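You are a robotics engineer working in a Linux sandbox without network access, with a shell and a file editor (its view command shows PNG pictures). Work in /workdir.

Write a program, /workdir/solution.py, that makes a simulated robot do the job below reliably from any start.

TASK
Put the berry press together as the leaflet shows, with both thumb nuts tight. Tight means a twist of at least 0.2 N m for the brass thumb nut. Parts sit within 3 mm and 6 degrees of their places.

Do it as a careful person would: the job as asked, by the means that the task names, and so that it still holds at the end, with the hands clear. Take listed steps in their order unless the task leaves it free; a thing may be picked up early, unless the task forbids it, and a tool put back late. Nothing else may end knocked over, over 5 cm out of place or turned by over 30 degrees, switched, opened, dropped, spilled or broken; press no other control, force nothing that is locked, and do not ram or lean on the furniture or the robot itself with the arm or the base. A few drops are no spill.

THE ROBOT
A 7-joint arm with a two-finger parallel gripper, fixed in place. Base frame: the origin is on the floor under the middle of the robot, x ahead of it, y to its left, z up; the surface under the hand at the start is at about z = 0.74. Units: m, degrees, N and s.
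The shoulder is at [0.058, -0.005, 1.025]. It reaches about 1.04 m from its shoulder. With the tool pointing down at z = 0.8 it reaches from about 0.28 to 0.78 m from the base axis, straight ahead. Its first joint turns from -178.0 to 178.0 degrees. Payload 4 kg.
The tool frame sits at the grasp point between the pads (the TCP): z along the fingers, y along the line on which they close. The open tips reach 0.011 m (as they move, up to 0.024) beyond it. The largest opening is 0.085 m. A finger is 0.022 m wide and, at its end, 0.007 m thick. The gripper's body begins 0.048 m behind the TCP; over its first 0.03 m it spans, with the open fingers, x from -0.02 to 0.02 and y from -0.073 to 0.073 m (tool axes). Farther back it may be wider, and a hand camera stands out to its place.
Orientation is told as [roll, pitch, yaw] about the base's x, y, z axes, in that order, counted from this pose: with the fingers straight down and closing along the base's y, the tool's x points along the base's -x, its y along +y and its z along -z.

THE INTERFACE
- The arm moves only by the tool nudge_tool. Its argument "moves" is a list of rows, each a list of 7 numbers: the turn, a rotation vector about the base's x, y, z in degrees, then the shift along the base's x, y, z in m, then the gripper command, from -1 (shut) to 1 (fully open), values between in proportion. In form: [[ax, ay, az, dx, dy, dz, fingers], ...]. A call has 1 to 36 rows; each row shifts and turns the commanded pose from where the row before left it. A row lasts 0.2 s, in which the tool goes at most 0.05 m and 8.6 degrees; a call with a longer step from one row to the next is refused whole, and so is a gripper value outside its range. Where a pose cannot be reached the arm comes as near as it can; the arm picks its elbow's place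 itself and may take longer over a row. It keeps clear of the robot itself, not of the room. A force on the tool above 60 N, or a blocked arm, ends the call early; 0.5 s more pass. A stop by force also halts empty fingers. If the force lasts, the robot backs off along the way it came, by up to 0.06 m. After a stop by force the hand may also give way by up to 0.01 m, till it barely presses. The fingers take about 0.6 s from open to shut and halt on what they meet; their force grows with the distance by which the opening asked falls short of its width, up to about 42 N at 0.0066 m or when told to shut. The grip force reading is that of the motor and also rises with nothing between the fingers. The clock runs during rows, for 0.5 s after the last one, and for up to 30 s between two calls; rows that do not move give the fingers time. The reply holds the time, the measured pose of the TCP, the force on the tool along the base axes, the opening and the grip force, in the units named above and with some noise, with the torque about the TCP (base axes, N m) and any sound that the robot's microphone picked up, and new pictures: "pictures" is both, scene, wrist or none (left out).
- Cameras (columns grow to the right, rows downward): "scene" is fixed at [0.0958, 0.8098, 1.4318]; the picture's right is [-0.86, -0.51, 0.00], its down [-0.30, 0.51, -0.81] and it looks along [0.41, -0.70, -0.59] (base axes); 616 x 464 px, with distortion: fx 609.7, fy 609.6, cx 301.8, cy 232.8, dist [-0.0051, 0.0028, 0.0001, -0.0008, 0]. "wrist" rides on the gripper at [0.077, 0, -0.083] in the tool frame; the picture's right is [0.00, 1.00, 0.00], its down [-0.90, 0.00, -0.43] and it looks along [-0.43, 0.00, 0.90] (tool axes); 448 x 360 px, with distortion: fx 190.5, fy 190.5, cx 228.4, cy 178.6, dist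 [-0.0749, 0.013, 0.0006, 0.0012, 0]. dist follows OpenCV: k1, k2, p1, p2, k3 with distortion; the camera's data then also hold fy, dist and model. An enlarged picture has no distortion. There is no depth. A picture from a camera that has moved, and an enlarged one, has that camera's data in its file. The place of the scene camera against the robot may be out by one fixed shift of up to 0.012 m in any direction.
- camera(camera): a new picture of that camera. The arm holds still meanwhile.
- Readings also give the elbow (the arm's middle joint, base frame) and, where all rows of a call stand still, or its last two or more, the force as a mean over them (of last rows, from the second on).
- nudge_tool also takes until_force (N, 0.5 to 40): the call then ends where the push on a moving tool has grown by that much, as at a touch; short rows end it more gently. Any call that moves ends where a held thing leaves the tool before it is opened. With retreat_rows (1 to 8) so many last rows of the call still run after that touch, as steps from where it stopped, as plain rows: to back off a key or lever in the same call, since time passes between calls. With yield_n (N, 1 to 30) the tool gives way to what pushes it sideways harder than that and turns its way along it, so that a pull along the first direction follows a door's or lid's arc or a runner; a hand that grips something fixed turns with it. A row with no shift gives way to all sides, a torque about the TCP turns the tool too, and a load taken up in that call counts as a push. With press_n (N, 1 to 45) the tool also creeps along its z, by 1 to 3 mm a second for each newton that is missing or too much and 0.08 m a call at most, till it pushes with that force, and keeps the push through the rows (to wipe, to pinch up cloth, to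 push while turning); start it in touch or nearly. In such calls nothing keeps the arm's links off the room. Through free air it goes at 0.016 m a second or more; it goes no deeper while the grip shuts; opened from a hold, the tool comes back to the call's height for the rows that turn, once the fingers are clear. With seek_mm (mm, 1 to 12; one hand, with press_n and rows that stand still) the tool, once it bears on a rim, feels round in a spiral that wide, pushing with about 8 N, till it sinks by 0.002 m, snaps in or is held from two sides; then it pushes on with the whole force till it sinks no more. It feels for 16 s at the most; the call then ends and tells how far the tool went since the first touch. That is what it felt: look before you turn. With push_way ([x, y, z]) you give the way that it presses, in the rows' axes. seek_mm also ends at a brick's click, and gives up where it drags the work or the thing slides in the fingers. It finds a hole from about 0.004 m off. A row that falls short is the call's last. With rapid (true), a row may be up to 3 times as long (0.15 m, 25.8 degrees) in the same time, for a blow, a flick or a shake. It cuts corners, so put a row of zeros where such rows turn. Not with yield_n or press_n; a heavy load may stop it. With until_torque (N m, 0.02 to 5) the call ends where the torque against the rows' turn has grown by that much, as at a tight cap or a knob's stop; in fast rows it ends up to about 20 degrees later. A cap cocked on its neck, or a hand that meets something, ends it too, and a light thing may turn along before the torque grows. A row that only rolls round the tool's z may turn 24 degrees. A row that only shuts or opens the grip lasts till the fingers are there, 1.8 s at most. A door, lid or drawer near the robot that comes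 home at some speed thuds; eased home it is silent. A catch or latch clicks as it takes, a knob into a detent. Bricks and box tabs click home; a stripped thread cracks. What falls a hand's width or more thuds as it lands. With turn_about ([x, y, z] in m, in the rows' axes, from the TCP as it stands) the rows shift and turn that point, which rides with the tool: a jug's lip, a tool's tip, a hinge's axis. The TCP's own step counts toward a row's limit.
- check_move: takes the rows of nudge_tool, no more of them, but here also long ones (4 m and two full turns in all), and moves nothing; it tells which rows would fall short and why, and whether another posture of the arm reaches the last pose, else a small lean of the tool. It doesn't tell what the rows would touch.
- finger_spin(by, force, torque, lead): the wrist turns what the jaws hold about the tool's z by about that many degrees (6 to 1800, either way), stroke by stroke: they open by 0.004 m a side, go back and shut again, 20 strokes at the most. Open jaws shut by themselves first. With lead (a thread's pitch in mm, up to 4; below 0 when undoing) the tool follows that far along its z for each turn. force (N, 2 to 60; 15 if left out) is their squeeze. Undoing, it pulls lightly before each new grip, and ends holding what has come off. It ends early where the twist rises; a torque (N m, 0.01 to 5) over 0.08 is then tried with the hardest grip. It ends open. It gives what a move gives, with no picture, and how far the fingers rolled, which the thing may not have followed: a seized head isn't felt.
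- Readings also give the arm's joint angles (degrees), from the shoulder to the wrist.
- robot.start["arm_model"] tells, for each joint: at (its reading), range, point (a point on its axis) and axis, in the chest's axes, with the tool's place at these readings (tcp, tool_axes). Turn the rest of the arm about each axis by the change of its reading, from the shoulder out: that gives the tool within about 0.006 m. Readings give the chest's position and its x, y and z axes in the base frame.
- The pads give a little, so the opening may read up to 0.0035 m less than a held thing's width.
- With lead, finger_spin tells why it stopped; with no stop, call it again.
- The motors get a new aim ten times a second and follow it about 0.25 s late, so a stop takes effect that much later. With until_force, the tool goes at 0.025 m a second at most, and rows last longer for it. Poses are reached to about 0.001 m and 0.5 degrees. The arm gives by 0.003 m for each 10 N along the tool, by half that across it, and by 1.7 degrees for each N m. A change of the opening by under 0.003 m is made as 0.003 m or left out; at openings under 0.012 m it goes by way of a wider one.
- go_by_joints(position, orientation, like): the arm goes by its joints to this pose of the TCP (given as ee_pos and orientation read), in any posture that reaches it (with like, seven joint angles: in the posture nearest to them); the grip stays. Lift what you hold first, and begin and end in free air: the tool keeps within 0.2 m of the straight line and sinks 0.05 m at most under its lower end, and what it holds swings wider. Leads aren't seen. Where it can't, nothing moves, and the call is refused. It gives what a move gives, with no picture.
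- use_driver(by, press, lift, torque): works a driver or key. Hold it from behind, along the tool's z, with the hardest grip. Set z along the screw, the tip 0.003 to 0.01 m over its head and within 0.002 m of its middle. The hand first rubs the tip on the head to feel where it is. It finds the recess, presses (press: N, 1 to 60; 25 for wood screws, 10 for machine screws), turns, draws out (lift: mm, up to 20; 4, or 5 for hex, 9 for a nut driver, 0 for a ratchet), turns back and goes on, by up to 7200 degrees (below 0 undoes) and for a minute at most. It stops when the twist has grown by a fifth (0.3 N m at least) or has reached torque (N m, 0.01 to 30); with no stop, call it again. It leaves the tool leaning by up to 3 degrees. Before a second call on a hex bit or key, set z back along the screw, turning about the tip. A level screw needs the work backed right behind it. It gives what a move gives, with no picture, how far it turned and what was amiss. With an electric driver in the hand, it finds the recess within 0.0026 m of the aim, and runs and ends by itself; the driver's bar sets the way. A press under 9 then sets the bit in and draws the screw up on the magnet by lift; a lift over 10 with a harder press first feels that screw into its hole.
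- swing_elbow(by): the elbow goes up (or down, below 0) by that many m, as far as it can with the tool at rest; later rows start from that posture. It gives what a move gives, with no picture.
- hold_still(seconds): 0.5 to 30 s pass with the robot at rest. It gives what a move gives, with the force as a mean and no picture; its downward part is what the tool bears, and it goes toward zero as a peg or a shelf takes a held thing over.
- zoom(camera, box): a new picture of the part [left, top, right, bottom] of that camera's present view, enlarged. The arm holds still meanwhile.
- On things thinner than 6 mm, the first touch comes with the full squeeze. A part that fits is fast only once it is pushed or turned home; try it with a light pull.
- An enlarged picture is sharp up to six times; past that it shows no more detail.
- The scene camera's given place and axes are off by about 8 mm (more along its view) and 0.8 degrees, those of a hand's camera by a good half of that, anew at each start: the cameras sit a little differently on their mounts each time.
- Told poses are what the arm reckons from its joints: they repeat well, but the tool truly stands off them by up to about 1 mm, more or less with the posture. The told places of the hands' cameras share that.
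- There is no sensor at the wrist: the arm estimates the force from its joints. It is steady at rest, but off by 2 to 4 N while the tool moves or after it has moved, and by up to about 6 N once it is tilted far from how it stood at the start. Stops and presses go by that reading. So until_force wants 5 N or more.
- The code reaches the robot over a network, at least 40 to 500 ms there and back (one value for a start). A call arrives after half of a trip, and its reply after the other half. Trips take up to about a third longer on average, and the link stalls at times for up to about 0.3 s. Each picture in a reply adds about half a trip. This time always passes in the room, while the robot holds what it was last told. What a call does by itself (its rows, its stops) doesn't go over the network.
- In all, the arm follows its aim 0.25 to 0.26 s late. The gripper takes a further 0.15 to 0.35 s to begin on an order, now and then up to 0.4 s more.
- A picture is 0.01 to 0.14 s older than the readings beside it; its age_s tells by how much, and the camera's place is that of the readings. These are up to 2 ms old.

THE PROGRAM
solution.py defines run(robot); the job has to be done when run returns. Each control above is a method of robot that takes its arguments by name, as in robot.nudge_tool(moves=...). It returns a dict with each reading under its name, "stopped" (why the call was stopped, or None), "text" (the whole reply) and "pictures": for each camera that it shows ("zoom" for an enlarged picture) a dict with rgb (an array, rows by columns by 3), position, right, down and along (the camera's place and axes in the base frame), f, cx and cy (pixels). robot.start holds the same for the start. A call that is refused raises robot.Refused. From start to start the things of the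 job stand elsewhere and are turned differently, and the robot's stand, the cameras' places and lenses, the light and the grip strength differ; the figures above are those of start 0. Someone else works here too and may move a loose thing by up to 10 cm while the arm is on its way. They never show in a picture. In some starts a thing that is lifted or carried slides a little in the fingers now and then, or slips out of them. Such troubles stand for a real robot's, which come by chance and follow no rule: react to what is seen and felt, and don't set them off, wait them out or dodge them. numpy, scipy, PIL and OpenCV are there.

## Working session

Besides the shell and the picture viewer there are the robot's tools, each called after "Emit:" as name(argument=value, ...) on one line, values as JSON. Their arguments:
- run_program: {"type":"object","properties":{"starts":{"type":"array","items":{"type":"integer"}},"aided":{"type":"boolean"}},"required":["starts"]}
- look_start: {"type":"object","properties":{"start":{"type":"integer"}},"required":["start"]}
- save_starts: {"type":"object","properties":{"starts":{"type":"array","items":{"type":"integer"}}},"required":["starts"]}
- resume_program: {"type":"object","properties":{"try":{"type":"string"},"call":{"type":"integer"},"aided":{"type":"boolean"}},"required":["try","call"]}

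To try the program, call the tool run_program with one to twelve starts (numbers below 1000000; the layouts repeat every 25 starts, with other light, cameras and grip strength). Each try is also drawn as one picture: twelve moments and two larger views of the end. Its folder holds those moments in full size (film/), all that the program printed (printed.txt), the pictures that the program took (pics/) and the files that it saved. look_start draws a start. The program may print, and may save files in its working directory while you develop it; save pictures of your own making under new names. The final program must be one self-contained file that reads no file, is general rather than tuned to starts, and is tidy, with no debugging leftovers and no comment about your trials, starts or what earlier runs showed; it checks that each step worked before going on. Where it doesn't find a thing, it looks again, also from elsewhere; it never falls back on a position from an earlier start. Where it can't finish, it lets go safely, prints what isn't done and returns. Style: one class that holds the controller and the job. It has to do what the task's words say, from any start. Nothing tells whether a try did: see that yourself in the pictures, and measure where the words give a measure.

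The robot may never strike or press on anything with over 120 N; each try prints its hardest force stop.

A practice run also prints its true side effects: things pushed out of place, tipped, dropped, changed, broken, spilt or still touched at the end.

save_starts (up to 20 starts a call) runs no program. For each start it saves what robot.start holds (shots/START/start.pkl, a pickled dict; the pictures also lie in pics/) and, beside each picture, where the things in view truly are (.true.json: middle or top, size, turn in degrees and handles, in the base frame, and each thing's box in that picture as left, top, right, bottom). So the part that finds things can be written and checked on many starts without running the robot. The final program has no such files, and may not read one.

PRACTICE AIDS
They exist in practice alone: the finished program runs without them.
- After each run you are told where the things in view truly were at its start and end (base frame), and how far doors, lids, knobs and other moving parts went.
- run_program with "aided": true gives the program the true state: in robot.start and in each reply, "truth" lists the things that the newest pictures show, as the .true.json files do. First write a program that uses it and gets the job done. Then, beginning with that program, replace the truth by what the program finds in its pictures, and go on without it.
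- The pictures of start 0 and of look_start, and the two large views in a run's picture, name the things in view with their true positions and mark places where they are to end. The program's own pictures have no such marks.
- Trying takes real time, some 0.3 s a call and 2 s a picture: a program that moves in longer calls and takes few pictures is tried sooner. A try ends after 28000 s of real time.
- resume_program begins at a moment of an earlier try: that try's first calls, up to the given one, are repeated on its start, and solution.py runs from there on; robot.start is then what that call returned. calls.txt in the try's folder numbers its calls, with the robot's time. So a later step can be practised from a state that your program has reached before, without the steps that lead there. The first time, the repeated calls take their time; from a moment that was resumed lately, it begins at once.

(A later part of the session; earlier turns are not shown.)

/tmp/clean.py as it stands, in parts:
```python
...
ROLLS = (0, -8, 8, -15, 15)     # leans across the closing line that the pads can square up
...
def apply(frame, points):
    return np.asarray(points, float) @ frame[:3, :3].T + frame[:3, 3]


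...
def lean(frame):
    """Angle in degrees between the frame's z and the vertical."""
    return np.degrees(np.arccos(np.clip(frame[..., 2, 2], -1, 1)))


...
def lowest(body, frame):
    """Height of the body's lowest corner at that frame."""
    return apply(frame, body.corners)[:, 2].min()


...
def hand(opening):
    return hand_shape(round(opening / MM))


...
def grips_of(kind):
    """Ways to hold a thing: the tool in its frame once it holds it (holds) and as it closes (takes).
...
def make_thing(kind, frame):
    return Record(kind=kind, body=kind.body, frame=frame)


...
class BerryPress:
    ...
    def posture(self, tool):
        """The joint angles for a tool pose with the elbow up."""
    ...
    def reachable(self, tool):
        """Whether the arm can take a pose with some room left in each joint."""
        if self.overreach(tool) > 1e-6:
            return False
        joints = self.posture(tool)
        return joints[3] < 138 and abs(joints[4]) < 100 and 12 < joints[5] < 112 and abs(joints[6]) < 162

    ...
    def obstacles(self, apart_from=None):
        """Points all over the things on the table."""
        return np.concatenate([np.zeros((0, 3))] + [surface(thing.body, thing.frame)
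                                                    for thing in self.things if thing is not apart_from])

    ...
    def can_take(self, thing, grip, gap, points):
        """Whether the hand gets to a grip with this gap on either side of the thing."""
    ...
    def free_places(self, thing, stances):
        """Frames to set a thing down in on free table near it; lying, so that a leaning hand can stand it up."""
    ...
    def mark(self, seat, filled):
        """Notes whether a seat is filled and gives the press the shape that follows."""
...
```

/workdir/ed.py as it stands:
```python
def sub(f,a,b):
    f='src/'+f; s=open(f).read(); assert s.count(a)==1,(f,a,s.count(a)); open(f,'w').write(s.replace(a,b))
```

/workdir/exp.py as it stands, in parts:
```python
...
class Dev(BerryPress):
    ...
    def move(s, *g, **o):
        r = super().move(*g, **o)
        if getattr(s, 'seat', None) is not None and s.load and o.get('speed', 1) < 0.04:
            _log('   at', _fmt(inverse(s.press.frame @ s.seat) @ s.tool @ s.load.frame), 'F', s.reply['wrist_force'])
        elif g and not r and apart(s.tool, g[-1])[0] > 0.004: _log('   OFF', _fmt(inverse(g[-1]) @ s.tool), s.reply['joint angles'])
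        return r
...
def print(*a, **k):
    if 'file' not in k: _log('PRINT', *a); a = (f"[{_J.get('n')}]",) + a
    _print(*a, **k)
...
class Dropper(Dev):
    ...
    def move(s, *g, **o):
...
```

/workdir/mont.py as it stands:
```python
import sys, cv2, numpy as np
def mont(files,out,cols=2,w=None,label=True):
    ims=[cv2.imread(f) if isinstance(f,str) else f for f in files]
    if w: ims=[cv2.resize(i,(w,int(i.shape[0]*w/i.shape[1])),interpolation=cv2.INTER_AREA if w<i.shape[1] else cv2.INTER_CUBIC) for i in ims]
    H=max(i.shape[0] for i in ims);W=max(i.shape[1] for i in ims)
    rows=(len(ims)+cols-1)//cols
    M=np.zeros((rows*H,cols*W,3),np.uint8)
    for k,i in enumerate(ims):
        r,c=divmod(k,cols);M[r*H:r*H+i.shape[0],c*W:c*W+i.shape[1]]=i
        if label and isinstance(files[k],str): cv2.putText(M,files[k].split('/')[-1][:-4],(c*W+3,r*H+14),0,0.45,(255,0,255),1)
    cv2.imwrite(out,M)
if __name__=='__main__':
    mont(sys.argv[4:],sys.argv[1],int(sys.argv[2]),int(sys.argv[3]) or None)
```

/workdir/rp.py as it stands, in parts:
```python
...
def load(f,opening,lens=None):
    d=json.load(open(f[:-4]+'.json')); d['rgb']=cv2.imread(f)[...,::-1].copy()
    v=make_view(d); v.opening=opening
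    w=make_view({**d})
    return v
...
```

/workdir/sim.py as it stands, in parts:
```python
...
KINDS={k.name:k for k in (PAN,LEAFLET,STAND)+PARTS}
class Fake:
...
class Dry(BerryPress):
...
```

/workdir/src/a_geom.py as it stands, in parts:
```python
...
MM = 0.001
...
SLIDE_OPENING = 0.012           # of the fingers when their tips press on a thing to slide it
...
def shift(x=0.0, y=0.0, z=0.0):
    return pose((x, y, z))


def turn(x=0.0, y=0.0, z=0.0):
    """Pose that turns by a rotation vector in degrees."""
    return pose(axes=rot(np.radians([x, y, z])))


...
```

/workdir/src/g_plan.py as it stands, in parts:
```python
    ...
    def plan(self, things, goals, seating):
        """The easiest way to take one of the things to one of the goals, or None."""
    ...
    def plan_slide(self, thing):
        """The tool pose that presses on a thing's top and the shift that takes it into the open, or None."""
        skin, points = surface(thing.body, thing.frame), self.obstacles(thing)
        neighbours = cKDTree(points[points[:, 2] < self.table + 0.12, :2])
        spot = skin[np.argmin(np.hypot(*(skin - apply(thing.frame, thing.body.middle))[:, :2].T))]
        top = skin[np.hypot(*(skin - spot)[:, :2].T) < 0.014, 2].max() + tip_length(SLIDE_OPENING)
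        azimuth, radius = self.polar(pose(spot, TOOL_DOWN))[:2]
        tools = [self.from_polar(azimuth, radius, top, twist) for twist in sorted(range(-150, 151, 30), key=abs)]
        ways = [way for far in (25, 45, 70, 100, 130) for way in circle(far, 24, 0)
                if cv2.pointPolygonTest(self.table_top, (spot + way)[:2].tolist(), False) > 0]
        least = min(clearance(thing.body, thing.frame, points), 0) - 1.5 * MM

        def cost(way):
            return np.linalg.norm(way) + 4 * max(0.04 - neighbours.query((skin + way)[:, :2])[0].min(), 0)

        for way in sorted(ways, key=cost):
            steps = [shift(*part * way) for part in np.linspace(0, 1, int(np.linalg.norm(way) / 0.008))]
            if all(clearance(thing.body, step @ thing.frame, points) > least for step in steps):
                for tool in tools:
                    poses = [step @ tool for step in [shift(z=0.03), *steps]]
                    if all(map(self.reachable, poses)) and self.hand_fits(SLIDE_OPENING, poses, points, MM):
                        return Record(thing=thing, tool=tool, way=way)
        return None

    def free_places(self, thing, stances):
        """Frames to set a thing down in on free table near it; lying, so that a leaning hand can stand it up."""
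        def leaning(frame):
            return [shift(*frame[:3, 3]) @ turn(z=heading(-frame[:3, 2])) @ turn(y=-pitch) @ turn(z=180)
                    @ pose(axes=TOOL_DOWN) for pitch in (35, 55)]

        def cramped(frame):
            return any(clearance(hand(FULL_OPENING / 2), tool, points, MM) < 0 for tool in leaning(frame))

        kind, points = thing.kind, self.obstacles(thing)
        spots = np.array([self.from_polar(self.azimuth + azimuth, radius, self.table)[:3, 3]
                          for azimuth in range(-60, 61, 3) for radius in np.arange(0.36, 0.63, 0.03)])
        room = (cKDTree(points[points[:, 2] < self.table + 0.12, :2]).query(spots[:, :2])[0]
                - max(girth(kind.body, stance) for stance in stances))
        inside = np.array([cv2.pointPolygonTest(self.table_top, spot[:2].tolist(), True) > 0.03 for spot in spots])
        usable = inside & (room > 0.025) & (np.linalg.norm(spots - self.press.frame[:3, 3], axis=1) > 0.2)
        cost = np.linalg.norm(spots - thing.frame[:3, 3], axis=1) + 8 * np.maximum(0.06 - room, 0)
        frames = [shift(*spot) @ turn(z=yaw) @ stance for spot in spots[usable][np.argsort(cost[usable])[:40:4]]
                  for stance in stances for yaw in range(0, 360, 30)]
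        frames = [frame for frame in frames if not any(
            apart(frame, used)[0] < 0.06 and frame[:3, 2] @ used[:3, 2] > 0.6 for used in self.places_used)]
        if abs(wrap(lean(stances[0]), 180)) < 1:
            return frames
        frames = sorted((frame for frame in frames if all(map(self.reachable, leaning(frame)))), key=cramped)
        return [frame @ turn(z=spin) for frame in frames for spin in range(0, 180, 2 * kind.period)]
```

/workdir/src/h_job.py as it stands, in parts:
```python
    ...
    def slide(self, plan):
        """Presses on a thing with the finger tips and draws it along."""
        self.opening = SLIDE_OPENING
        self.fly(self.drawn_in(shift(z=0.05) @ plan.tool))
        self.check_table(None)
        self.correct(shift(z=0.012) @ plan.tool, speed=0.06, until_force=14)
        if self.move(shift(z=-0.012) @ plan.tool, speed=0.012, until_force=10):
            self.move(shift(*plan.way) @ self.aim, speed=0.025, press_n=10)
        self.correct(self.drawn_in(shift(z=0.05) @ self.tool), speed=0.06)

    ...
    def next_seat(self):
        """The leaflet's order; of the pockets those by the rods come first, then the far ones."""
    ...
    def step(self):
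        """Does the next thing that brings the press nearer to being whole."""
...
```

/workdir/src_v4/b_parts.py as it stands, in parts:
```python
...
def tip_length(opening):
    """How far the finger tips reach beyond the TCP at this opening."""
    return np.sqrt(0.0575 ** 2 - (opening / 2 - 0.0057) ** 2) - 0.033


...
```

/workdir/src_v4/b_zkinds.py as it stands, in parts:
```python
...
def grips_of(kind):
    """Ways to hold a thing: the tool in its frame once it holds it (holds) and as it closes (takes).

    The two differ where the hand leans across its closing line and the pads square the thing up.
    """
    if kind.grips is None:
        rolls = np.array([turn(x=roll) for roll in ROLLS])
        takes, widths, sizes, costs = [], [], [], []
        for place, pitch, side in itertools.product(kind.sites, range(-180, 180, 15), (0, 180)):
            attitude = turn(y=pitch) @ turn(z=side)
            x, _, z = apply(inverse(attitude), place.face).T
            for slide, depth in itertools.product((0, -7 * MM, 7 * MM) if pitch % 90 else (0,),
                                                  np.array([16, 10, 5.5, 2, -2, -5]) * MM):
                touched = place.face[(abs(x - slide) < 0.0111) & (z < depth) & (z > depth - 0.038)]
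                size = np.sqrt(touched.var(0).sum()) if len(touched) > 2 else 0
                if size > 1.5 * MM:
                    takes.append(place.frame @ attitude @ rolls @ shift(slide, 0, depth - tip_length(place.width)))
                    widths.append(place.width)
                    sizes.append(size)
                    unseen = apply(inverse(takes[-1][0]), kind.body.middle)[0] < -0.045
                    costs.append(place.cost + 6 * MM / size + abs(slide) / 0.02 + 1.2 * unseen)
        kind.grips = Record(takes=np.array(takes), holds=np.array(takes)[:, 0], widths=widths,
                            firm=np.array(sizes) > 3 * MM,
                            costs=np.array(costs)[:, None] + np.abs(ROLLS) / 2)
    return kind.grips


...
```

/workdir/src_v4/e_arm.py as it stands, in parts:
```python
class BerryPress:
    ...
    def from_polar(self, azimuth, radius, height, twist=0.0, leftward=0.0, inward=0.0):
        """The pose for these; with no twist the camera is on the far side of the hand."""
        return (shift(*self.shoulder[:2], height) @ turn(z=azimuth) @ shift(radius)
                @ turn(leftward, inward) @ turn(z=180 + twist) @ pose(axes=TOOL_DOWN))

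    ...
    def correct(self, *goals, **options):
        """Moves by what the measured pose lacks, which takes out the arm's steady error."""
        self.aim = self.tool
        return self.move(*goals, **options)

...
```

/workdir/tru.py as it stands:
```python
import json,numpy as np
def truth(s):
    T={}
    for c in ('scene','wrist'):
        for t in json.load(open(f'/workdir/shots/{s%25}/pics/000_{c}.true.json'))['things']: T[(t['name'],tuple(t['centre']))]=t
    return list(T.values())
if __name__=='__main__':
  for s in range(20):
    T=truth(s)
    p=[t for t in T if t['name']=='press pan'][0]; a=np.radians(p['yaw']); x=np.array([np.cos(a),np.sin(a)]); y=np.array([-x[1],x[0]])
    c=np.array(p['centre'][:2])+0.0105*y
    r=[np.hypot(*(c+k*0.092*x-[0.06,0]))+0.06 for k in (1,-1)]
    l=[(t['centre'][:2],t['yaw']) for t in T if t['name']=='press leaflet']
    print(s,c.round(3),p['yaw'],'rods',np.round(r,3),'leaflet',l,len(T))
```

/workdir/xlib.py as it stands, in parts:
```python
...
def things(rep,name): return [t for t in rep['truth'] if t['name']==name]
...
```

```bash
cd /workdir; for s in 7 5 2; do echo "== $s"; grep -E "DROP|ODD|TRUE|slide|PRINT|STOP.*(60|above)|take stave.*r\[-?([1-9][0-9])" runs/046_start$s/log.txt | grep -v "ODD \[\]\|TRUE \[\]\|Setback: DROP" | sed -E 's/ t=[0-9]+ r=[0-9]+//; s/oak //g; s/np.float64//g' | cut -c1-190 | awk '!seen[substr($0,index($0," "))]++' | head -26; done
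```

```text
== 7
[88] DROP stave (562.1,155.9,787.4 r[0.1, -0.2, -22.6])
[116] DROP stave (591.5,338.5,860.5 r[0.4, -0.1, -7.0])
[138] ODD [('stave', [674, 384, 746], 90, (0.64)), ('stave', [671, 299, 747], 90, (0.65))]
[138] TRUE [('stave', [0.673, 0.385, 0.747], 90), ('stave', [0.67, 0.299, 0.747], 90)]
[161] DROP stave (465.0,370.1,787.3 r[0.2, -0.1, -3.3])
[183] ODD [('stave', [543, 513, 746], 90, (0.64)), ('stave', [674, 384, 746], 90, (0.63)), ('stave', [671, 299, 746], 90, (0.62))]
[183] TRUE [('stave', [0.673, 0.385, 0.747], 90), ('stave', [0.542, 0.513, 0.747], 90), ('stave', [0.67, 0.299, 0.747], 90)]
[200] take stave (498.5,535.3,746.7 r[79.8, 49.5, 49.5]) w34 tilt31 roll-7 q7 -59 gap9 hold [ 0. 25. 47.]
[229] slide stave (622.4,310.8,746.7 r[75.3, 59.0, 59.0]) tool (672.0,296.6,778.2 r[175.4, 40.3, 0.0]) way [25. -3.  0.]
[235] PRINT Setback: no way was found to take the stave where it lay.
[256] ODD [('stave', [674, 384, 747], 90, (0.63)), ('stave', [696, 298, 746], 90, (0.62))]
[256] TRUE [('stave', [0.673, 0.385, 0.747], 90), ('stave', [0.694, 0.298, 0.747], 90)]
[256] slide stave (647.4,309.5,746.7 r[75.2, 59.1, 59.1]) tool (697.1,295.5,778.2 r[175.8, 38.8, 0.0]) way [25.  3.  0.]
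[283] ODD [('stave', [674, 384, 746], 90, (0.63)), ('stave', [721, 301, 747], 90, (0.64))]
[283] TRUE [('stave', [0.673, 0.385, 0.747], 90), ('stave', [0.72, 0.302, 0.747], 90)]
[304] ODD [('stave', [674, 384, 746], 90, (0.64)), ('stave', [721, 301, 747], 90, (0.62))]
[325] ODD [('stave', [674, 384, 746], 90, (0.63)), ('stave', [722, 301, 746], 90, (0.63))]
[346] ODD [('stave', [674, 384, 746], 90, (0.64)), ('stave', [721, 301, 746], 90, (0.63))]
[367] ODD [('stave', [674, 384, 746], 90, (0.65)), ('stave', [721, 301, 747], 90, (0.63))]
[388] ODD [('stave', [674, 384, 747], 90, (0.63)), ('stave', [721, 301, 747], 90, (0.61))]
[389] PRINT Not fitted: stave, stave, hoop, plunger, crossbar, nut, nut.
== 5
[31] ODD [('stave', [582, 349, 747], 90, (0.61))]
[31] TRUE [('stave', [0.583, 0.349, 0.747], 90)]
[37] DROP stave (692.0,-31.1,932.4 r[0.1, 0.2, 62.3])
[59] ODD [('stave', [582, 349, 747], 90, (0.58))]
[65] DROP stave (633.8,-1.8,896.8 r[0.2, -0.4, 121.4])
[87] ODD [('stave', [583, 349, 747], 90, (0.6)), ('stave', [583, 39, 748], 90, (0.54))]
[87] TRUE [('stave', [0.583, 0.038, 0.751], 85), ('stave', [0.583, 0.349, 0.747], 90)]
[110] DROP stave (600.5,47.2,788.9 r[-0.0, -0.4, 133.7])
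[168] ODD [('stave', [582, 349, 747], 90, (0.6)), ('stave', [654, 91, 747], 90, (0.61)), ('stave', [672, -668, 799], 133, (0.44))]
[168] TRUE [('stave', [0.583, 0.038, 0.751], 85), ('stave', [0.583, 0.349, 0.747], 90), ('stave', [0.655, 0.09, 0.747], 90)]
[249] take stave (621.0,53.3,746.9 r[38.7, 103.4, 103.4]) w34 tilt31 roll-7 q7 -152 gap9 hold [ 0. 25. 54.]
[279] take stave (544.5,316.6,746.8 r[44.8, 98.2, 98.2]) w34 tilt0 roll-0 q7 7 gap9 hold [ 0. 21. 72.]
[291] take stave (710.4,39.7,747.4 r[30.0, -110.1, -110.1]) w34 tilt30 roll0 q7 -111 gap9 hold [ 0. 22. 85.]
[321] PRINT Setback: no way was found to take the stave where it lay.
[378] ODD [('stave', [583, 38, 751], 85, (0.61))]
[378] TRUE [('stave', [0.583, 0.038, 0.751], 85)]
[378] slide stave (623.1,9.3,746.7 r[45.6, -89.3, -97.5]) tool (580.8,37.1,784.2 r[172.1, 52.7, 0.0]) way [ 99. -13.   0.]
[409] ODD [('stave', [594, 38, 747], 90, (0.63))]
[409] TRUE [('stave', [0.594, 0.037, 0.747], 90)]
[409] take stave (637.3,13.5,747.6 r[55.0, -89.7, -90.9]) w34 tilt33 roll-11 q7 75 gap5 hold [ 0. 28. 48.]
[415] PRINT Setback: the fingers did not close squarely on the stave.
[468] ODD [('stave', [587, 27, 747], 90, (0.62))]
[468] TRUE [('stave', [0.588, 0.027, 0.747], 90)]
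[468] slide stave (627.0,-3.0,747.2 r[47.3, -95.8, -95.8]) tool (587.2,29.8,778.7 r[85.6, 158.4, 0.0]) way [99. 13.  0.]
[495] ODD [('stave', [689, 42, 747], 90, (0.6))]
[495] TRUE [('stave', [0.69, 0.041, 0.747], 90)]
== 2
[31] ODD [('stave', [536, 62, 757], 90, (0.63))]
[31] TRUE [('stave', [0.536, 0.061, 0.757], 90)]
[152] take stave (537.3,112.0,756.9 r[70.5, 68.5, -70.5]) w14 tilt15 roll-0 q7 56 gap9 hold [-14.   0.  36.]
[158] DROP stave (549.2,98.0,902.3 r[77.6, 64.3, -74.0])
[180] ODD [('stave', [557, 111, 747], 90, (0.6))]
[180] TRUE [('stave', [0.557, 0.11, 0.747], 90)]
[180] take stave (606.9,105.7,747.1 r[66.1, -74.0, -74.0]) w34 tilt21 roll14 q7 -138 gap5 hold [ 0. 27. 47.]
[186] PRINT Setback: the fingers did not close squarely on the stave.
[207] ODD [('stave', [560, 125, 748], 90, (0.58))]
[207] TRUE [('stave', [0.56, 0.124, 0.747], 90)]
[207] slide stave (610.2,121.8,747.6 r[67.3, -72.3, -72.3]) tool (558.7,123.6,779.1 r[178.7, 21.8, 0.0]) way [-92. -38.   0.]
[213] PRINT Setback: no way was found to take the stave where it lay.
[234] ODD [('stave', [472, 88, 747], 90, (0.61))]
[234] TRUE [('stave', [0.471, 0.087, 0.747], 90)]
[234] take stave (521.8,84.5,747.1 r[67.3, -72.3, -72.3]) w34 tilt33 roll13 q7 -141 gap9 hold [ 0. 28. 64.]
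[261] ODD [('stave', [473, 74, 747], 90, (0.6))]
[261] TRUE [('stave', [0.472, 0.073, 0.747], 90)]
[261] take stave (522.6,71.0,747.3 r[67.6, -71.9, -71.9]) w34 tilt0 roll0 q7 -15 gap9 hold [ 0. 21. 72.]
[274] take stave (617.0,-340.8,747.0 r[80.8, -47.0, -47.0]) w34 tilt45 roll0 q7 129 gap9 hold [ 0. 20. 76.]
[309] DROP hoop (470.2,-256.7,764.0 r[-0.3, 0.2, 159.3])
[354] DROP plunger (698.4,120.7,764.3 r[-0.2, -0.2, 2.4])
[403] DROP crossbar (726.5,-343.2,763.7 r[0.3, -0.3, 124.7])
[507] PRINT The press is together and both nuts are tight.
```

```bash
cd /workdir; grep -n "STOP" runs/046_start5/log.txt | grep -v "force on the tool changed\|finger_spin" | cut -c1-200; sed -n '/^\[378.*slide/,/^\[38[5-9]/p;/^\[409.*take/,/^\[41[6-9]/p' runs/046_start5/log.txt | cut -c1-200; cat src/[a-h]*.py > /tmp/clean.py; cat > why.py <<'E'
from dbg import *
from sim import Dry,Fake,KINDS
import collections,os
def loadj(run,n,lay):
    f=sorted(x for x in glob.glob(f'{run}/s0*.pkl') if int(x[-8:-4])>=n)[0]
    d=pickle.load(open(f,'rb')); j=Dry(Fake(lay)); j.log=[]; j.table=d['table']; j.things=[make_thing(KINDS[k],f) for k,f in d['things']]; j.press=j.things[0]
    for s,fl in zip(j.seats,d['filled']):
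        if fl: j.mark(s,True)
    d0=pickle.load(open(sorted(x for x in glob.glob(f'{run}/s0*.pkl') if int(x[-8:-4])>=33)[0],'rb'))
    j.table_top=cv2.convexHull(np.concatenate([apply(f,KINDS[k].body.corners) for k,f in d0['things']])[:,:2].astype(np.float32))
    j.aim=j.tool=d['view']['tool']; j.reply=dict(j.reply); j.reply['joint angles']=j.posture(j.tool)
    return j
def why(j,t):
    c=collections.Counter(); g=grips_of(t.kind); pts=j.obstacles(t); tools=t.frame@g.takes
    us=(lean(tools)>118)&(abs(tools[...,2,1])<.5)
    print('places',[len(j.free_places(t,r)) for r in t.kind.rests])
    for k,r in np.argwhere(us):
        grip=Record(take=g.takes[k,r],hold=g.holds[k],width=g.widths[k]); tool=tools[k,r]; key=(ROLLS[r],)
        if not j.reachable(tool): c[key+('unreach',)]+=1
        elif lowest(hand(grip.width),tool)<j.table+.002: c[key+('table',)]+=1
        elif not j.can_take(t,grip,.005,pts[:0]): c[key+('self',)]+=1
        elif not j.can_take(t,grip,.005,pts): c[key+('others',)]+=1
        else: c[key+('ok',)]+=1
    print(dict(sorted(c.items())))
if __name__=='__main__':
    j=loadj('runs/046_start7',229,7)
    for t in j.things:
        if t.kind.name=='stave': print(t.frame[:3,2].round(2),apply(t.frame,t.body.middle).round(3)); why(j,t)
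E
python why.py
```

```text
172:[383 t=998 r=1011]    nudge_tool STOP stopped in row 4: the force on the tool passed i F [0.2, -0.5, 0.1] T [0.11, 0.18, -0.08] w 0.0116 z 0.7786 
[378 t=960 r=995] slide stave (623.1,9.3,746.7 r[45.6, -89.3, -97.5]) tool (580.8,37.1,784.2 r[172.1, 52.7, 0.0]) way [ 99. -13.   0.]
[382 t=995 r=1010]    nudge_tool STOP stopped in row 10: the force on the tool changed F [-0.1, -0.4, 0.7] T [0.25, 0.18, 0.19] w 0.0116 z 0.7837 
[383 t=998 r=1011]    nudge_tool STOP stopped in row 4: the force on the tool passed i F [0.2, -0.5, 0.1] T [0.11, 0.18, -0.08] w 0.0116 z 0.7786 
[384 t=1001 r=1012] PRINT Setback: no way was found to take the stave where it lay.
[384 t=1001 r=1012] clear_off
[409 t=1067 r=1073] search_seats []
[409 t=1067 r=1078] survey 9 lens [ 0.3 -1.7  5.5] table 0.7397 pan[556, -73, 824]L0/0.52 lea[929, -7, 873]L0/0.70 sta[549, 180, 752]L0/0.56 plu[697, 225, 790]L0/0.63 cro[709, -344, 769]L0/0.59 hoo[42
[409 t=1067 r=1078] ODD [('stave', [594, 38, 747], 90, np.float64(0.63))]
[409 t=1067 r=1078] TRUE [('oak stave', [0.594, 0.037, 0.747], 90)]
[409 t=1067 r=1079] take stave (637.3,13.5,747.6 r[55.0, -89.7, -90.9]) w34 tilt33 roll-11 q7 75 gap5 hold [ 0. 28. 48.]
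[409 t=1067 r=1079] take stave (637.3,13.5,747.6 r[55.0, -89.7, -90.9]) w34 tilt33 roll-11 q7 75 gap5 hold [ 0. 28. 48.]
[415 t=1088 r=1090]    seen (0.2,-0.1,0.5 r[-0.1, 0.0, 0.1]) score 0.65 width 44.0 F 0.1
[415 t=1088 r=1090]    seen (0.2,-0.1,0.5 r[-0.1, 0.0, 0.1]) score 0.65 width 44.0 F 0.1
[415 t=1088 r=1090] PRINT Setback: the fingers did not close squarely on the stave.
[415 t=1088 r=1090] PRINT Setback: the fingers did not close squarely on the stave.
[415 t=1088 r=1090] clear_off
[415 t=1088 r=1090] clear_off
[416 t=1092 r=1092]    OFF (3.6,-1.9,4.2 r[0.2, 0.5, -0.2]) [4.9, 27.5, -30.3, 83.9, 47.7, 75.7, 100.7]
[416 t=1092 r=1092]    OFF (3.6,-1.9,4.2 r[0.2, 0.5, -0.2]) [4.9, 27.5, -30.3, 83.9, 47.7, 75.7, 100.7]
[440 t=1158 r=1151] search_seats []
[468 t=1207 r=1214] survey 9 lens [ 0.3 -1.7  5.5] table 0.7397 pan[556, -73, 824]L0/0.52 lea[929, -7, 873]L0/0.68 sta[549, 180, 752]L0/0.55 plu[697, 225, 790]L0/0.64 cro[709, -344, 769]L0/0.60 hoo[42
[468 t=1207 r=1214] ODD [('stave', [587, 27, 747], 90, np.float64(0.62))]
[468 t=1207 r=1214] TRUE [('oak stave', [0.588, 0.027, 0.747], 90)]
[468 t=1207 r=1222] slide stave (627.0,-3.0,747.2 r[47.3, -95.8, -95.8]) tool (587.2,29.8,778.7 r[85.6, 158.4, 0.0]) way [99. 13.  0.]
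[472 t=1249 r=1243]    nudge_tool STOP stopped in row 10: the force on the tool changed F [-0.7, 0.0, 0.1] T [0.3, 0.05, 0.12] w 0.0116 z 0.7784 
[474 t=1259 r=1248]    OFF (1.0,-1.9,8.3 r[0.4, 0.2, 0.0]) [-3.6, 56.7, -17.7, 59.6, 16.2, 65.9, 110.0]
[474 t=1259 r=1248] PRINT Setback: no way was found to take the stave where it lay.
[474 t=1259 r=1248] clear_off
[495 t=1292 r=1285] survey 9 lens [ 0.3 -1.7  5.5] table 0.7397 pan[556, -73, 824]L0/0.53 lea[929, -7, 872]L0/0.65 sta[549, 180, 752]L0/0.55 plu[697, 225, 790]L0/0.65 cro[709, -344, 769]L0/0.58 hoo[42
[495 t=1292 r=1285] ODD [('stave', [689, 42, 747], 90, np.float64(0.6))]
[495 t=1292 r=1285] TRUE [('oak stave', [0.69, 0.041, 0.747], 90)]
[495 t=1292 r=1285] take stave (729.3,11.6,746.7 r[47.5, -95.6, -95.6]) w34 tilt45 roll-0 q7 -144 gap9 hold [ 0. 20. 76.]
[500 t=1323 r=1299]    seen (0.7,0.3,-0.0 r[-0.0, -0.4, 0.0]) score 0.72 width 34.0 F 44.9
[500 t=1323 r=1299] set_down (684.8,81.9,739.7 r[0.0, 0.0, 30.0])
[502 t=1333 r=1309]    load (0.5,1.1,-1.7 r[0.3, -0.2, -0.1]) 0.68
[507 t=1340 r=1313]    now (0.5,0.2,0.2 r[-0.0, 0.0, 0.4]) 0.71
[507 t=1340 r=1314] take stave (685.1,82.3,739.9 r[-0.0, 0.0, 30.4]) w14 tilt0 roll0 q7 23 gap9 hold [ 0.  0. 86.]
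[512 t=1351 r=1320]    seen (-0.3,-0.0,0.3 r[0.0, -0.0, -0.5]) score 0.72 width 14.0 F 44.7
[512 t=1351 r=1320] insert (-37.5,37.5,14.0 r[-0.0, 0.0, 45.0])
[514 t=1357 r=1326]    load (1.9,0.5,-10.2 r[0.0, -1.3, 0.0]) 0.64
[514 t=1357 r=1326]    press (0.1,-0.1,0.5 r[-0.0, -0.0, -0.0]) 0.63
[516 t=1362 r=1330]    load (-0.1,-0.1,-0.2 r[-0.0, -0.2, -0.1]) 0.64
[516 t=1362 r=1330]    press (0.0,0.1,0.0 r[0.0, 0.0, 0.1]) 0.61
[517 t=1363 r=1331]    at (-0.0,-0.5,30.8 r[0.1, -0.1, -0.2]) F [-0.7, 1.1, -1.3]
[518 t=1364 r=1332]    at (0.8,0.3,29.0 r[0.1, -0.1, 0.3]) F [-0.3, 0.8, -0.9]
[519 t=1366 r=1333]    at (-0.3,-0.1,19.1 r[-0.3, -0.0, 0.3]) F [-0.1, 1.6, -1.0]
[520 t=1368 r=1334]    at (-0.2,-0.3,3.6 r[-0.3, 0.1, 0.3]) F [-0.1, 0.8, -1.6]
[521 t=1369 r=1336]    at (-0.3,-0.5,0.2 r[-0.3, 0.1, 0.3]) F [-1.8, 0.4, 7.1]
[524 t=1372 r=1339]    press (-0.2,-0.2,0.0 r[0.0, 0.0, 0.0]) 0.62
[524 t=1372 r=1339]    seated stave (0.1,0.0,1.1 r[-0.2, -0.1, -0.0]) z 15.1 0.72
[524 t=1372 r=1340] take hoop (423.1,-372.4,740.0 r[0.0, -0.0, 170.6]) w12 tilt0 roll0 q7 -61 gap9 hold [  0. -75.  27.]
[529 t=1386 r=1347]    seen (-0.1,1.6,-0.2 r[-0.0, -0.0, -0.1]) score 0.64 width 12.0 F 44.7
[529 t=1386 r=1347] insert (0.0,0.0,96.0 r[0.0, 0.0, 180.0])
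[530 t=1390 r=1351] DROP hoop (493.4,-278.3,764.6 r[-0.2, -0.1, 175.1])
[531 t=1392 r=1353] PRINT Setback: DROP hoop.
[531 t=1392 r=1353] clear_off
[552 t=1423 r=1385] survey 8 lens [ 0.3 -1.7  5.5] table 0.7397 pan[556, -73, 825]L0/0.52 lea[929, -7, 873]L0/0.70 sta[549, 180, 752]L0/0.56 plu[697, 225, 790]L0/0.63 cro[709, -344, 769]L0/0.59 hoo[49
[552 t=1423 r=1385] ODD []
[552 t=1423 r=1385] TRUE []
[552 t=1423 r=1385] take hoop (493.8,-275.0,739.7 r[-0.0, -0.0, 174.8]) w12 tilt0 roll-0 q7 -71 gap9 hold [  0. -75.  27.]
[557 t=1451 r=1399]    seen (0.7,0.4,0.1 r[-0.0, -0.0, 0.0]) score 0.63 width 12.0 F 44.8
[557 t=1451 r=1399] insert (-0.0,0.0,96.0 r[0.0, -0.0, 180.0])
[559 t=1458 r=1405]    load (-0.0,0.4,0.2 r[0.2, -0.3, 0.1]) 0.71
[559 t=1458 r=1405]    press (0.1,-0.4,-0.3 r[-0.0, -0.0, -0.1]) 0.64
[561 t=1460 r=1408]    load (0.1,-0.1,0.2 r[0.0, -0.0, 0.0]) 0.70
[561 t=1460 r=1408]    press (-0.0,-0.1,0.1 r[0.0, 0.0, 0.0]) 0.63
[562 t=1462 r=1409]    at (-0.3,0.2,25.0 r[0.3, 0.0, -0.0]) F [-0.7, -0.2, -1.8]
[563 t=1463 r=1410]    at (-0.8,-0.3,22.5 r[-0.0, 0.1, 0.4]) F [-0.8, 0.5, -2.1]
[564 t=1465 r=1411]    at (-0.1,0.5,13.3 r[-0.2, 0.0, -0.1]) F [-0.9, 0.6, -1.9]
[565 t=1466 r=1413]    at (0.5,0.1,3.3 r[-0.2, -0.1, -0.1]) F [-1.0, 0.3, -1.3]
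[566 t=1468 r=1414]    at (0.0,0.4,0.2 r[0.1, -0.1, -0.1]) F [-2.6, 1.3, 5.2]
[569 t=1471 r=1417]    press (-0.2,-0.2,0.0 r[0.0, 0.0, 0.0]) 0.64
[569 t=1471 r=1418]    seated hoop (-0.1,-0.4,-0.4 r[0.0, 0.2, -0.2]) z 95.6 0.73
[569 t=1471 r=1418] take plunger (697.3,224.8,739.7 r[-0.0, 0.0, -5.9]) w23 tilt0 roll-0 q7 5 gap9 hold [ 0.  0. 96.]
[574 t=1484 r=1425]    seen (-0.4,-0.7,-0.6 r[-0.0, 0.1, -0.2]) score 0.63 width 22.4 F 44.3
[574 t=1484 r=1425] insert (0.0,0.0,38.0 r[0.0, 0.0, -45.0])
[576 t=1492 r=1434]    load (0.8,0.8,0.6 r[-0.3, 0.1, -0.0]) 0.63
[576 t=1492 r=1434]    press (0.5,0.6,-0.2 r[0.0, 0.0, -0.2]) 0.60
[578 t=1495 r=1436]    load (-0.2,-0.2,-0.3 r[-0.1, 0.0, -0.0]) 0.63
[578 t=1495 r=1436]    press (-0.1,-0.3,0.1 r[0.0, 0.0, 0.0]) 0.59
[579 t=1497 r=1437]    at (-0.5,0.1,82.4 r[0.3, 0.1, -0.1]) F [-0.4, -0.5, -2.3]
[580 t=1498 r=1438]    at (-0.5,-0.1,80.4 r[-0.5, 0.1, -0.1]) F [-0.3, 0.2, -2.2]
[581 t=1499 r=1439]    at (0.6,0.5,71.9 r[0.3, 0.2, 0.4]) F [0.0, 0.5, -1.3]
[582 t=1503 r=1442]    at (0.4,0.4,3.0 r[0.3, 0.2, 0.4]) F [-1.1, -1.0, -0.9]
[583 t=1504 r=1443]    at (0.5,0.5,1.0 r[-0.0, 0.1, 0.4]) F [-1.2, -0.1, 7.1]
[586 t=1508 r=1447]    press (-0.1,-0.0,0.5 r[0.0, 0.0, 0.1]) 0.63
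[586 t=1508 r=1447]    seated plunger (-0.4,-0.1,0.4 r[0.0, 0.1, 0.9]) z 37.9 0.70
[586 t=1508 r=1447] take crossbar (708.8,-344.0,739.8 r[-0.0, 0.0, 7.7]) w25 tilt15 roll0 q7 46 gap9 hold [-6.  0. 29.]
[591 t=1520 r=1454]    seen (0.1,-0.2,0.4 r[-0.0, 0.0, -0.0]) score 0.62 width 26.0 F 45.2
[591 t=1520 r=1454] insert (0.0,0.0,146.0 r[0.0, 0.0, 0.0])
[593 t=1528 r=1463]    load (0.0,0.5,-4.4 r[0.1, 0.7, 0.1]) 0.62
[593 t=1528 r=1463]    press (0.1,0.4,-0.7 r[0.0, 0.0, 0.1]) 0.49
[595 t=1530 r=1465]    load (-0.1,0.1,0.3 r[0.2, -0.1, 0.0]) 0.60
[595 t=1530 r=1465]    press (-0.2,-0.1,-0.0 r[0.0, 0.0, -0.0]) 0.49
[596 t=1532 r=1466]    at (-0.2,-0.3,29.4 r[-0.2, -0.2, 0.0]) F [1.0, 0.2, -3.5]
[597 t=1533 r=1467]    at (0.3,0.6,27.4 r[-0.2, -0.2, 0.0]) F [0.7, 0.0, -4.1]
[598 t=1535 r=1468]    at (-0.2,-0.5,18.9 r[0.3, 0.4, 0.1]) F [0.0, -0.8, -3.9]
[599 t=1536 r=1469]    at (-0.1,-0.3,3.9 r[0.3, 0.4, 0.1]) F [-0.2, 0.1, -3.4]
[600 t=1538 r=1471]    at (0.6,-0.6,0.6 r[0.3, 0.1, 0.1]) F [-0.9, 0.2, 3.8]
[603 t=1542 r=1475]    press (0.0,-0.1,0.3 r[0.0, 0.0, -0.1]) 0.59
[603 t=1542 r=1475]    seated crossbar (0.8,-0.5,0.2 r[0.2, 0.3, 0.0]) z 146.0 0.61
[603 t=1542 r=1475] take nut (710.2,-260.2,739.7 r[0.0, 0.0, -48.6]) w27 tilt0 roll-0 q7 3 gap9 hold [ 0.  0. 27.]
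[608 t=1554 r=1483]    seen (-0.1,-0.3,0.2 r[0.0, -0.0, 0.5]) score 0.37 width 28.0 F 44.5
[608 t=1554 r=1483] insert (92.0,0.0,160.0 r[0.0, 0.0, -45.0])
[609 t=1557 r=1486] DROP nut (694.6,-185.1,764.3 r[-0.0, 0.1, -46.2])
[610 t=1559 r=1487] PRINT Setback: DROP nut.
[610 t=1559 r=1487] clear_off
[631 t=1588 r=1518] survey 5 lens [ 0.3 -1.7  5.5] table 0.7397 pan[556, -73, 842]L0/0.52 lea[929, -7, 872]L0/0.67 sta[549, 180, 752]L0/0.55 nut[695, -185, 747]L0/0.67 nut[625, -435, 747]L0/0.67
[631 t=1588 r=1518] ODD []
[631 t=1588 r=1518] TRUE []
[631 t=1588 r=1518] take nut (695.0,-184.5,739.9 r[-0.0, 0.0, -56.0]) w27 tilt0 roll0 q7 -10 gap9 hold [ 0.  0. 27.]
[634 t=1608 r=1530]    seen (0.0,0.0,0.0 r[0.0, 0.0, 0.0]) score 0.00 width 45.2 F 0.1
[634 t=1608 r=1530] PRINT Setback: the nut is no longer where it was.
[634 t=1608 r=1530] clear_off
[655 t=1639 r=1567] survey 5 lens [ 0.3 -1.7  5.5] table 0.7397 pan[556, -73, 842]L0/0.52 lea[929, -7, 872]L0/0.64 sta[549, 180, 752]L0/0.55 nut[738, -109, 747]L0/0.65 nut[625, -435, 747]L0/0.66
[655 t=1639 r=1567] ODD []
[655 t=1639 r=1567] TRUE []
[655 t=1639 r=1567] take nut (737.7,-108.9,739.7 r[0.0, 0.0, -1.5]) w27 tilt0 roll-0 q7 8 gap9 hold [ 0.  0. 27.]
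[660 t=1667 r=1582]    seen (0.1,-0.7,0.4 r[0.0, 0.0, -0.4]) score 0.35 width 28.0 F 44.7
[660 t=1667 r=1582] insert (92.0,0.0,160.0 r[-0.0, -0.0, -15.0])
[662 t=1674 r=1590]    load (0.6,0.6,0.8 r[0.3, -0.5, -0.0]) 0.72
[662 t=1674 r=1590]    press (-0.1,0.2,-0.0 r[-0.0, -0.0, -0.1]) 0.57
[664 t=1676 r=1593]    load (0.5,-0.2,0.7 r[0.1, -0.4, -0.0]) 0.72
[664 t=1676 r=1593]    press (-0.1,-0.2,0.1 r[0.0, 0.0, 0.0]) 0.56
[665 t=1678 r=1595]    at (0.7,-0.2,17.9 r[-0.0, 0.1, -0.1]) F [-0.6, -1.8, -1.4]
[666 t=1680 r=1596]    at (-1.1,0.4,13.7 r[-0.0, 0.1, -0.1]) F [-0.6, -1.3, -1.0]
[667 t=1681 r=1599]    at (0.2,0.0,8.8 r[0.2, -0.3, -0.1]) F [-2.7, 1.3, 3.9]
[668 t=1681 r=1628]    finger_spin STOP None F [-0.4, -0.1, -0.8] T [0.25, 0.1, 0.03] w 0.0416 z 0.9339 240.0
[672 t=1708 r=1633]    press (0.0,0.0,-0.1 r[0.0, 0.0, 0.0]) 0.60
[672 t=1708 r=1633]    seated nut (-0.9,0.5,0.4 r[1.4, 0.4, 2.1]) z 168.5 0.74
[674 t=1712 r=1701]    finger_spin STOP None F [-0.5, 0.0, -1.5] T [0.26, -0.02, 0.13] w 0.042 z 0.9331 720.0
[675 t=1761 r=1776]    finger_spin STOP None F [0.1, -0.5, -1.0] T [0.26, 0.08, 0.11] w 0.042 z 0.9311 720.0
[676 t=1820 r=1851]    finger_spin STOP the twist at the wrist rose to the torque asked  F [0.2, -0.1, -1.5] T [0.35, 0.04, 0.03] w 0.0424 z 0.9296 476.0
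[677 t=1874 r=1871]    finger_spin STOP the twist at the wrist rose to the torque asked  F [0.8, 1.0, -1.0] T [0.16, 0.31, -0.08] w 0.0416 z 0.9294 2.0
[679 t=1888 r=1873]    press (-0.1,0.4,-0.0 r[0.0, 0.0, -0.0]) 0.55
[679 t=1888 r=1873]    seated nut (-0.1,-0.5,1.2 r[-1.0, -0.3, 0.6]) z 161.2 0.70
[679 t=1888 r=1873] take nut (624.8,-434.6,739.7 r[0.0, 0.0, -2.0]) w27 tilt0 roll-0 q7 6 gap9 hold [ 0.  0. 27.]
[684 t=1901 r=1881]    seen (-0.3,-0.4,0.6 r[0.0, -0.0, 2.1]) score 0.36 width 28.0 F 45.1
[684 t=1901 r=1881] insert (-92.0,0.0,160.0 r[0.0, 0.0, 15.0])
[687 t=1912 r=1893]    load (0.8,0.1,-0.1 r[-0.3, -0.5, 0.1]) 0.72
[687 t=1912 r=1893]    press (0.3,-0.3,0.0 r[0.0, 0.0, -0.0]) 0.57
[689 t=1914 r=1896]    load (0.1,-0.0,0.3 r[-0.2, -0.2, 0.0]) 0.71
[689 t=1914 r=1896]    press (0.2,0.2,-0.1 r[0.0, 0.0, -0.0]) 0.58
[690 t=1916 r=1898]    at (-0.1,0.2,16.3 r[-0.3, -0.2, -0.1]) F [0.2, -0.1, -0.2]
[691 t=1917 r=1899]    at (0.4,-0.7,14.8 r[0.3, 0.2, -0.1]) F [0.5, -0.1, -0.9]
[692 t=1919 r=1902]    at (-0.3,0.0,8.6 r[0.1, -0.3, -0.1]) F [-1.1, -0.8, 4.0]
[693 t=1919 r=1942]    finger_spin STOP None F [0.5, -0.1, -1.5] T [0.06, 0.16, 0.08] w 0.0416 z 0.9344 240.0
[697 t=1948 r=1947]    press (-0.4,-0.2,-0.2 r[0.0, 0.0, -0.1]) 0.56
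[697 t=1948 r=1947]    seated nut (-1.3,0.9,1.2 r[1.6, -0.9, 1.5]) z 168.2 0.69
[699 t=1951 r=2032]    finger_spin STOP None F [0.6, 0.8, -1.1] T [0.3, 0.32, 0.04] w 0.0416 z 0.9322 720.0
[700 t=2002 r=2123]    finger_spin STOP None F [0.6, 0.4, -0.4] T [0.31, 0.25, 0.06] w 0.0416 z 0.9289 720.0
[701 t=2061 r=2206]    finger_spin STOP the twist at the wrist rose to the torque asked  F [-0.2, 0.0, -0.6] T [0.28, 0.12, -0.06] w 0.0416 z 0.9268 464.0
[702 t=2114 r=2228]    finger_spin STOP the twist at the wrist rose to the torque asked  F [0.1, 0.3, -1.2] T [0.21, 0.11, 0.07] w 0.0416 z 0.9268 1.0
[704 t=2128 r=2229]    press (-0.1,0.1,0.3 r[0.0, 0.0, 0.0]) 0.59
[704 t=2128 r=2229]    seated nut (-0.2,-0.5,1.1 r[-0.4, 0.5, 4.5]) z 160.8 0.68
[704 t=2128 r=2229] clear_off
[705 t=2131 r=2231] PRINT The press is together and both nuts are tight.
[0.78 0.62 0.  ] [0.674 0.384 0.747]
places [24, 0]
{(-15, 'ok'): 20, (-15, 'others'): 1, (-15, 'self'): 2, (-15, 'table'): 211, (-15, 'unreach'): 666, (-8, 'ok'): 49, (-8, 'self'): 2, (-8, 'table'): 165, (-8, 'unreach'): 684, (0, 'ok'): 61, (0, 'table'): 95, (0, 'unreach'): 744, (8, 'ok'): 31, (8, 'self'): 1, (8, 'table'): 118, (8, 'unreach'): 750, (15, 'ok'): 13, (15, 'table'): 157, (15, 'unreach'): 730}
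[ 0.97 -0.24  0.  ] [0.671 0.299 0.747]
places [24, 0]
{(-15, 'ok'): 21, (-15, 'others'): 12, (-15, 'table'): 310, (-15, 'unreach'): 557, (-8, 'ok'): 60, (-8, 'others'): 14, (-8, 'self'): 7, (-8, 'table'): 309, (-8, 'unreach'): 510, (0, 'ok'): 99, (0, 'others'): 27, (0, 'table'): 234, (0, 'unreach'): 540, (8, 'ok'): 54, (8, 'others'): 14, (8, 'self'): 7, (8, 'table'): 315, (8, 'unreach'): 510, (15, 'ok'): 18, (15, 'others'): 12, (15, 'table'): 313, (15, 'unreach'): 557}
[0. 0. 1.] [0.584 0.061 0.804]
places [24, 0]
{(-15, 'ok'): 154, (-15, 'others'): 712, (-15, 'self'): 320, (-15, 'table'): 3, (-15, 'unreach'): 611, (-8, 'ok'): 240, (-8, 'others'): 794, (-8, 'self'): 258, (-8, 'table'): 1, (-8, 'unreach'): 507, (0, 'ok'): 236, (0, 'others'): 781, (0, 'self'): 266, (0, 'table'): 1, (0, 'unreach'): 516, (8, 'ok'): 224, (8, 'others'): 757, (8, 'self'): 258, (8, 'table'): 2, (8, 'unreach'): 559, (15, 'ok'): 151, (15, 'others'): 617, (15, 'self'): 310, (15, 'table'): 6, (15, 'unreach'): 716}
```

```bash
cd /workdir; python - <<'E'
from ed import sub
sub('b_zkinds.py','''                touched = place.face[(abs(x - slide) < 0.0111) & (z < depth) & (z > depth - 0.038)]
                size = np.sqrt(touched.var(0).sum()) if len(touched) > 2 else 0
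''','''                touched = (abs(x - slide) < 0.0111) & (z < depth) & (z > depth - 0.038)
                size = np.sqrt(place.face[touched].var(0).sum()) if touched.sum() > 2 else 0
''')
sub('b_zkinds.py','''                    costs.append(place.cost + 6 * MM / size + abs(slide) / 0.02 + 1.2 * unseen)
''','''                    bite = depth - z[touched].min() - place.width / 2 * np.sin(np.radians(slants))
                    costs.append(place.cost + 6 * MM / size + abs(slide) / 0.02 + 1.2 * unseen
                                 + np.where((bite > 3 * MM) | (slants == 0), slants / 2, np.inf))
''')
sub('b_zkinds.py','''        rolls = np.array([turn(x=roll) for roll in ROLLS])
''','''        rolls, slants = np.array([turn(x=roll) for roll in ROLLS]), np.abs(ROLLS)
''')
sub('b_zkinds.py','''                            firm=np.array(sizes) > 3 * MM,
                            costs=np.array(costs)[:, None] + np.abs(ROLLS) / 2)''','''                            firm=np.array(sizes) > 3 * MM, costs=np.array(costs))''')
sub('b_zkinds.py','''    The two differ where the hand leans across its closing line and the pads square the thing up.
''','''    The two differ where the hand leans across its closing line and the pads square the thing up,
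    for which the higher finger has to bite some way down the thing's side.
''')
sub('g_plan.py','''np.arange(0.36, 0.63, 0.03)])''','''np.arange(0.36, 0.69, 0.03)])''')
sub('g_plan.py','''        inside = np.array([cv2.pointPolygonTest(self.table_top, spot[:2].tolist(), True) > 0.03 for spot in spots])
        usable = inside & (room > 0.025) & (np.linalg.norm(spots - self.press.frame[:3, 3], axis=1) > 0.2)
        cost = np.linalg.norm(spots - thing.frame[:3, 3], axis=1) + 8 * np.maximum(0.06 - room, 0)
        frames = [shift(*spot) @ turn(z=yaw) @ stance for spot in spots[usable][np.argsort(cost[usable])[:40:4]]
                  for stance in stances for yaw in range(0, 360, 30)]
''','''        inside = np.array([cv2.pointPolygonTest(self.table_top, spot[:2].tolist(), True) for spot in spots])
        to_press, to_thing, to_arm = (np.hypot(*(spots - place)[:, :2].T)
                                      for place in (self.press.frame[:3, 3], thing.frame[:3, 3], self.shoulder))
        cost = to_thing + 8 * np.maximum([0.06 - room, 0.03 - inside, 0.2 - to_press, to_arm - 0.6], 0).sum(0)
        chosen = []
        for k in np.argsort(cost):
            if inside[k] > 0 and room[k] > 0.015 and all(np.linalg.norm(spots[k] - spot) > 0.04 for spot in chosen):
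                chosen.append(spots[k])
        frames = [shift(*spot) @ turn(z=yaw) @ stance
                  for spot in chosen[:14] for stance in stances for yaw in range(0, 360, 30)]
''')
sub('g_plan.py','''        tools = [self.from_polar(azimuth, radius, top, twist) for twist in sorted(range(-150, 151, 30), key=abs)]
''','''        tools = [self.from_polar(azimuth, radius, 0, twist, inward=inward) @ shift(z=-tip_length(SLIDE_OPENING))
                 for inward in (0, -20) for twist in sorted(range(-150, 151, 30), key=abs)]
        tools = [shift(z=top - lowest(hand(SLIDE_OPENING), tool)) @ tool for tool in tools]
''')
sub('g_plan.py',''', 2].max() + tip_length(SLIDE_OPENING)
''',''', 2].max()
''')
sub('g_plan.py','''            return np.linalg.norm(way) + 4 * max(0.04 - neighbours.query((skin + way)[:, :2])[0].min(), 0)
''','''            room = neighbours.query((skin + way)[:, :2])[0].min()
            to_arm = np.hypot(*(spot + way - self.shoulder)[:2])
            return np.linalg.norm(way) + 4 * max(0.04 - room, 0) + 2 * max(to_arm - 0.6, 0)
''')
sub('h_job.py','''            self.move(shift(*plan.way) @ self.aim, speed=0.025, press_n=10)
''','''            self.correct(shift(z=-0.004) @ self.tool, speed=0.02, still=1)
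            self.move(shift(*plan.way) @ self.aim, speed=0.025, until_force=18)
''')
E
cat > t7.py <<'E'
from why import *
for run,n,lay in (('046_start7',229,7),('046_start7',300,7),('046_start2',181,2),('046_start5',379,5),('046_start5',410,5)):
    j=loadj('runs/'+run,n,lay); j.things=[t for t in j.things if t.kind.name!='stave' or lean(t.frame)>45]
    ts=[t for t in j.things if t.kind.name=='stave']; t0=time.time()
    print(run,n,[len(j.free_places(ts[0],r)) for r in ts[0].kind.rests],end=' ')
    def sl(p): j.log.append(f'slide{(p.way*1000).round()} lean{180-lean(p.tool):.0f}'); p.thing.frame=shift(*p.way)@p.thing.frame
    j.slide=sl
    for i in range(7):
        if j.next_seat().kind.name!='stave' or not any(t.kind.name=='stave' for t in j.things): break
        try: j.step()
        except RuntimeError as e: j.log.append('X')
    print(f'{time.time()-t0:.0f}s',*[x for x in j.log if x[0]!='!'])
E
python t7.py 2>&1 | cut -c1-250
```

```text
046_start7 229 [168, 45] 14s st:w34t0z56 >park90/t0 st:w34t30z85 >park0/t60 st:w14t0z86 st:w34t0z40 >park90/t0 st:w34t30z85 >park0/t60 st:w14t0z86
046_start7 300 [168, 45] 14s st:w34t0z40 >park90/t0 st:w34t30z85 >park0/t60 st:w14t0z86 st:w34t0z40 >park90/t0 st:w34t30z85 >park0/t60 st:w14t0z80
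046_start2 181 [168, 71] 11s slide[-65. -27.   0.] lean0 X st:w34t0z72 >park90/t0 st:w34t45z76 >park0/t45 st:w14t0z80
046_start5 379 [168, 87] 19s slide[69. -9.  0.] lean0 X st:w34t40z85 >park0/t45 st:w14t0z86
046_start5 410 [168, 87] 12s slide[69. -9.  0.] lean0 X st:w34t30z85g5 >park0/t60 st:w14t0z86
```

```bash
cd /workdir; (for s in 0 1 2 3 5 6 8 9 10 14 16 17 18; do echo $s; done | xargs -P 2 -n1 timeout 500 python sim.py) 2>&1 | sed -E 's/st:w(14|34)t(0|15)z(8|9)[0-9] //g; s/!reach\[[^]]*17[45]\]//; s/ho:w12t0z27 pl:w23t(0|15)z96//; s/nu:w27t0z27/n/g' | cut -c1-200
```

```text
0 34s  cr:w25t15z29 n n
1 39s  cr:w25t30z31 n nu:w27t30z28 >park0/t30 n
3 42s drag  cr:w25t15z29 n n
2 65s  st:w14t15z36 >park90/t15 st:w14t45z82 >park0/t45  cr:w25t15z29 n nu:w27t15z30 >park0/t15 n
5 35s st:w34t0z72 >park90/t0 st:w34t45z76 >park0/t45  cr:w25t15z29 n n
6 29s   cr:w25t21r14z33 n n
8 43s st:w14t8r-8z86 st:w34t0z72 >park90/t0 st:w34t45z76 >park0/t45  cr:w25t15z29 n n
9 37s st:w34t0z56 >park90/t0 st:w34t30z85 >park0/t60  cr:w25t30z31 n n
14 36s st:w14t8r-8z86  cr:w25t0z27 n n
10 45s drag st:w14t15z80g5 st:w14t8r-8z80 st:w14t45z82 >park0/t45 st:w34t15z66 >park90/t15 st:w34t30z85 >park0/t60  cr:w25t0z27 n n
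16 35s  st:w34t31r7z70 >park0/t60  cr:w25t31r7z33 n n
17 36s drag st:w14t15z90g5  cr:w25t15z29 n nu:w27t15z29 >park0/t15 n
18 35s drag st:w34t30z78 >park0/t30  cr:w25t0z27 n nu:w27t15z29 >park0/t15 n
```

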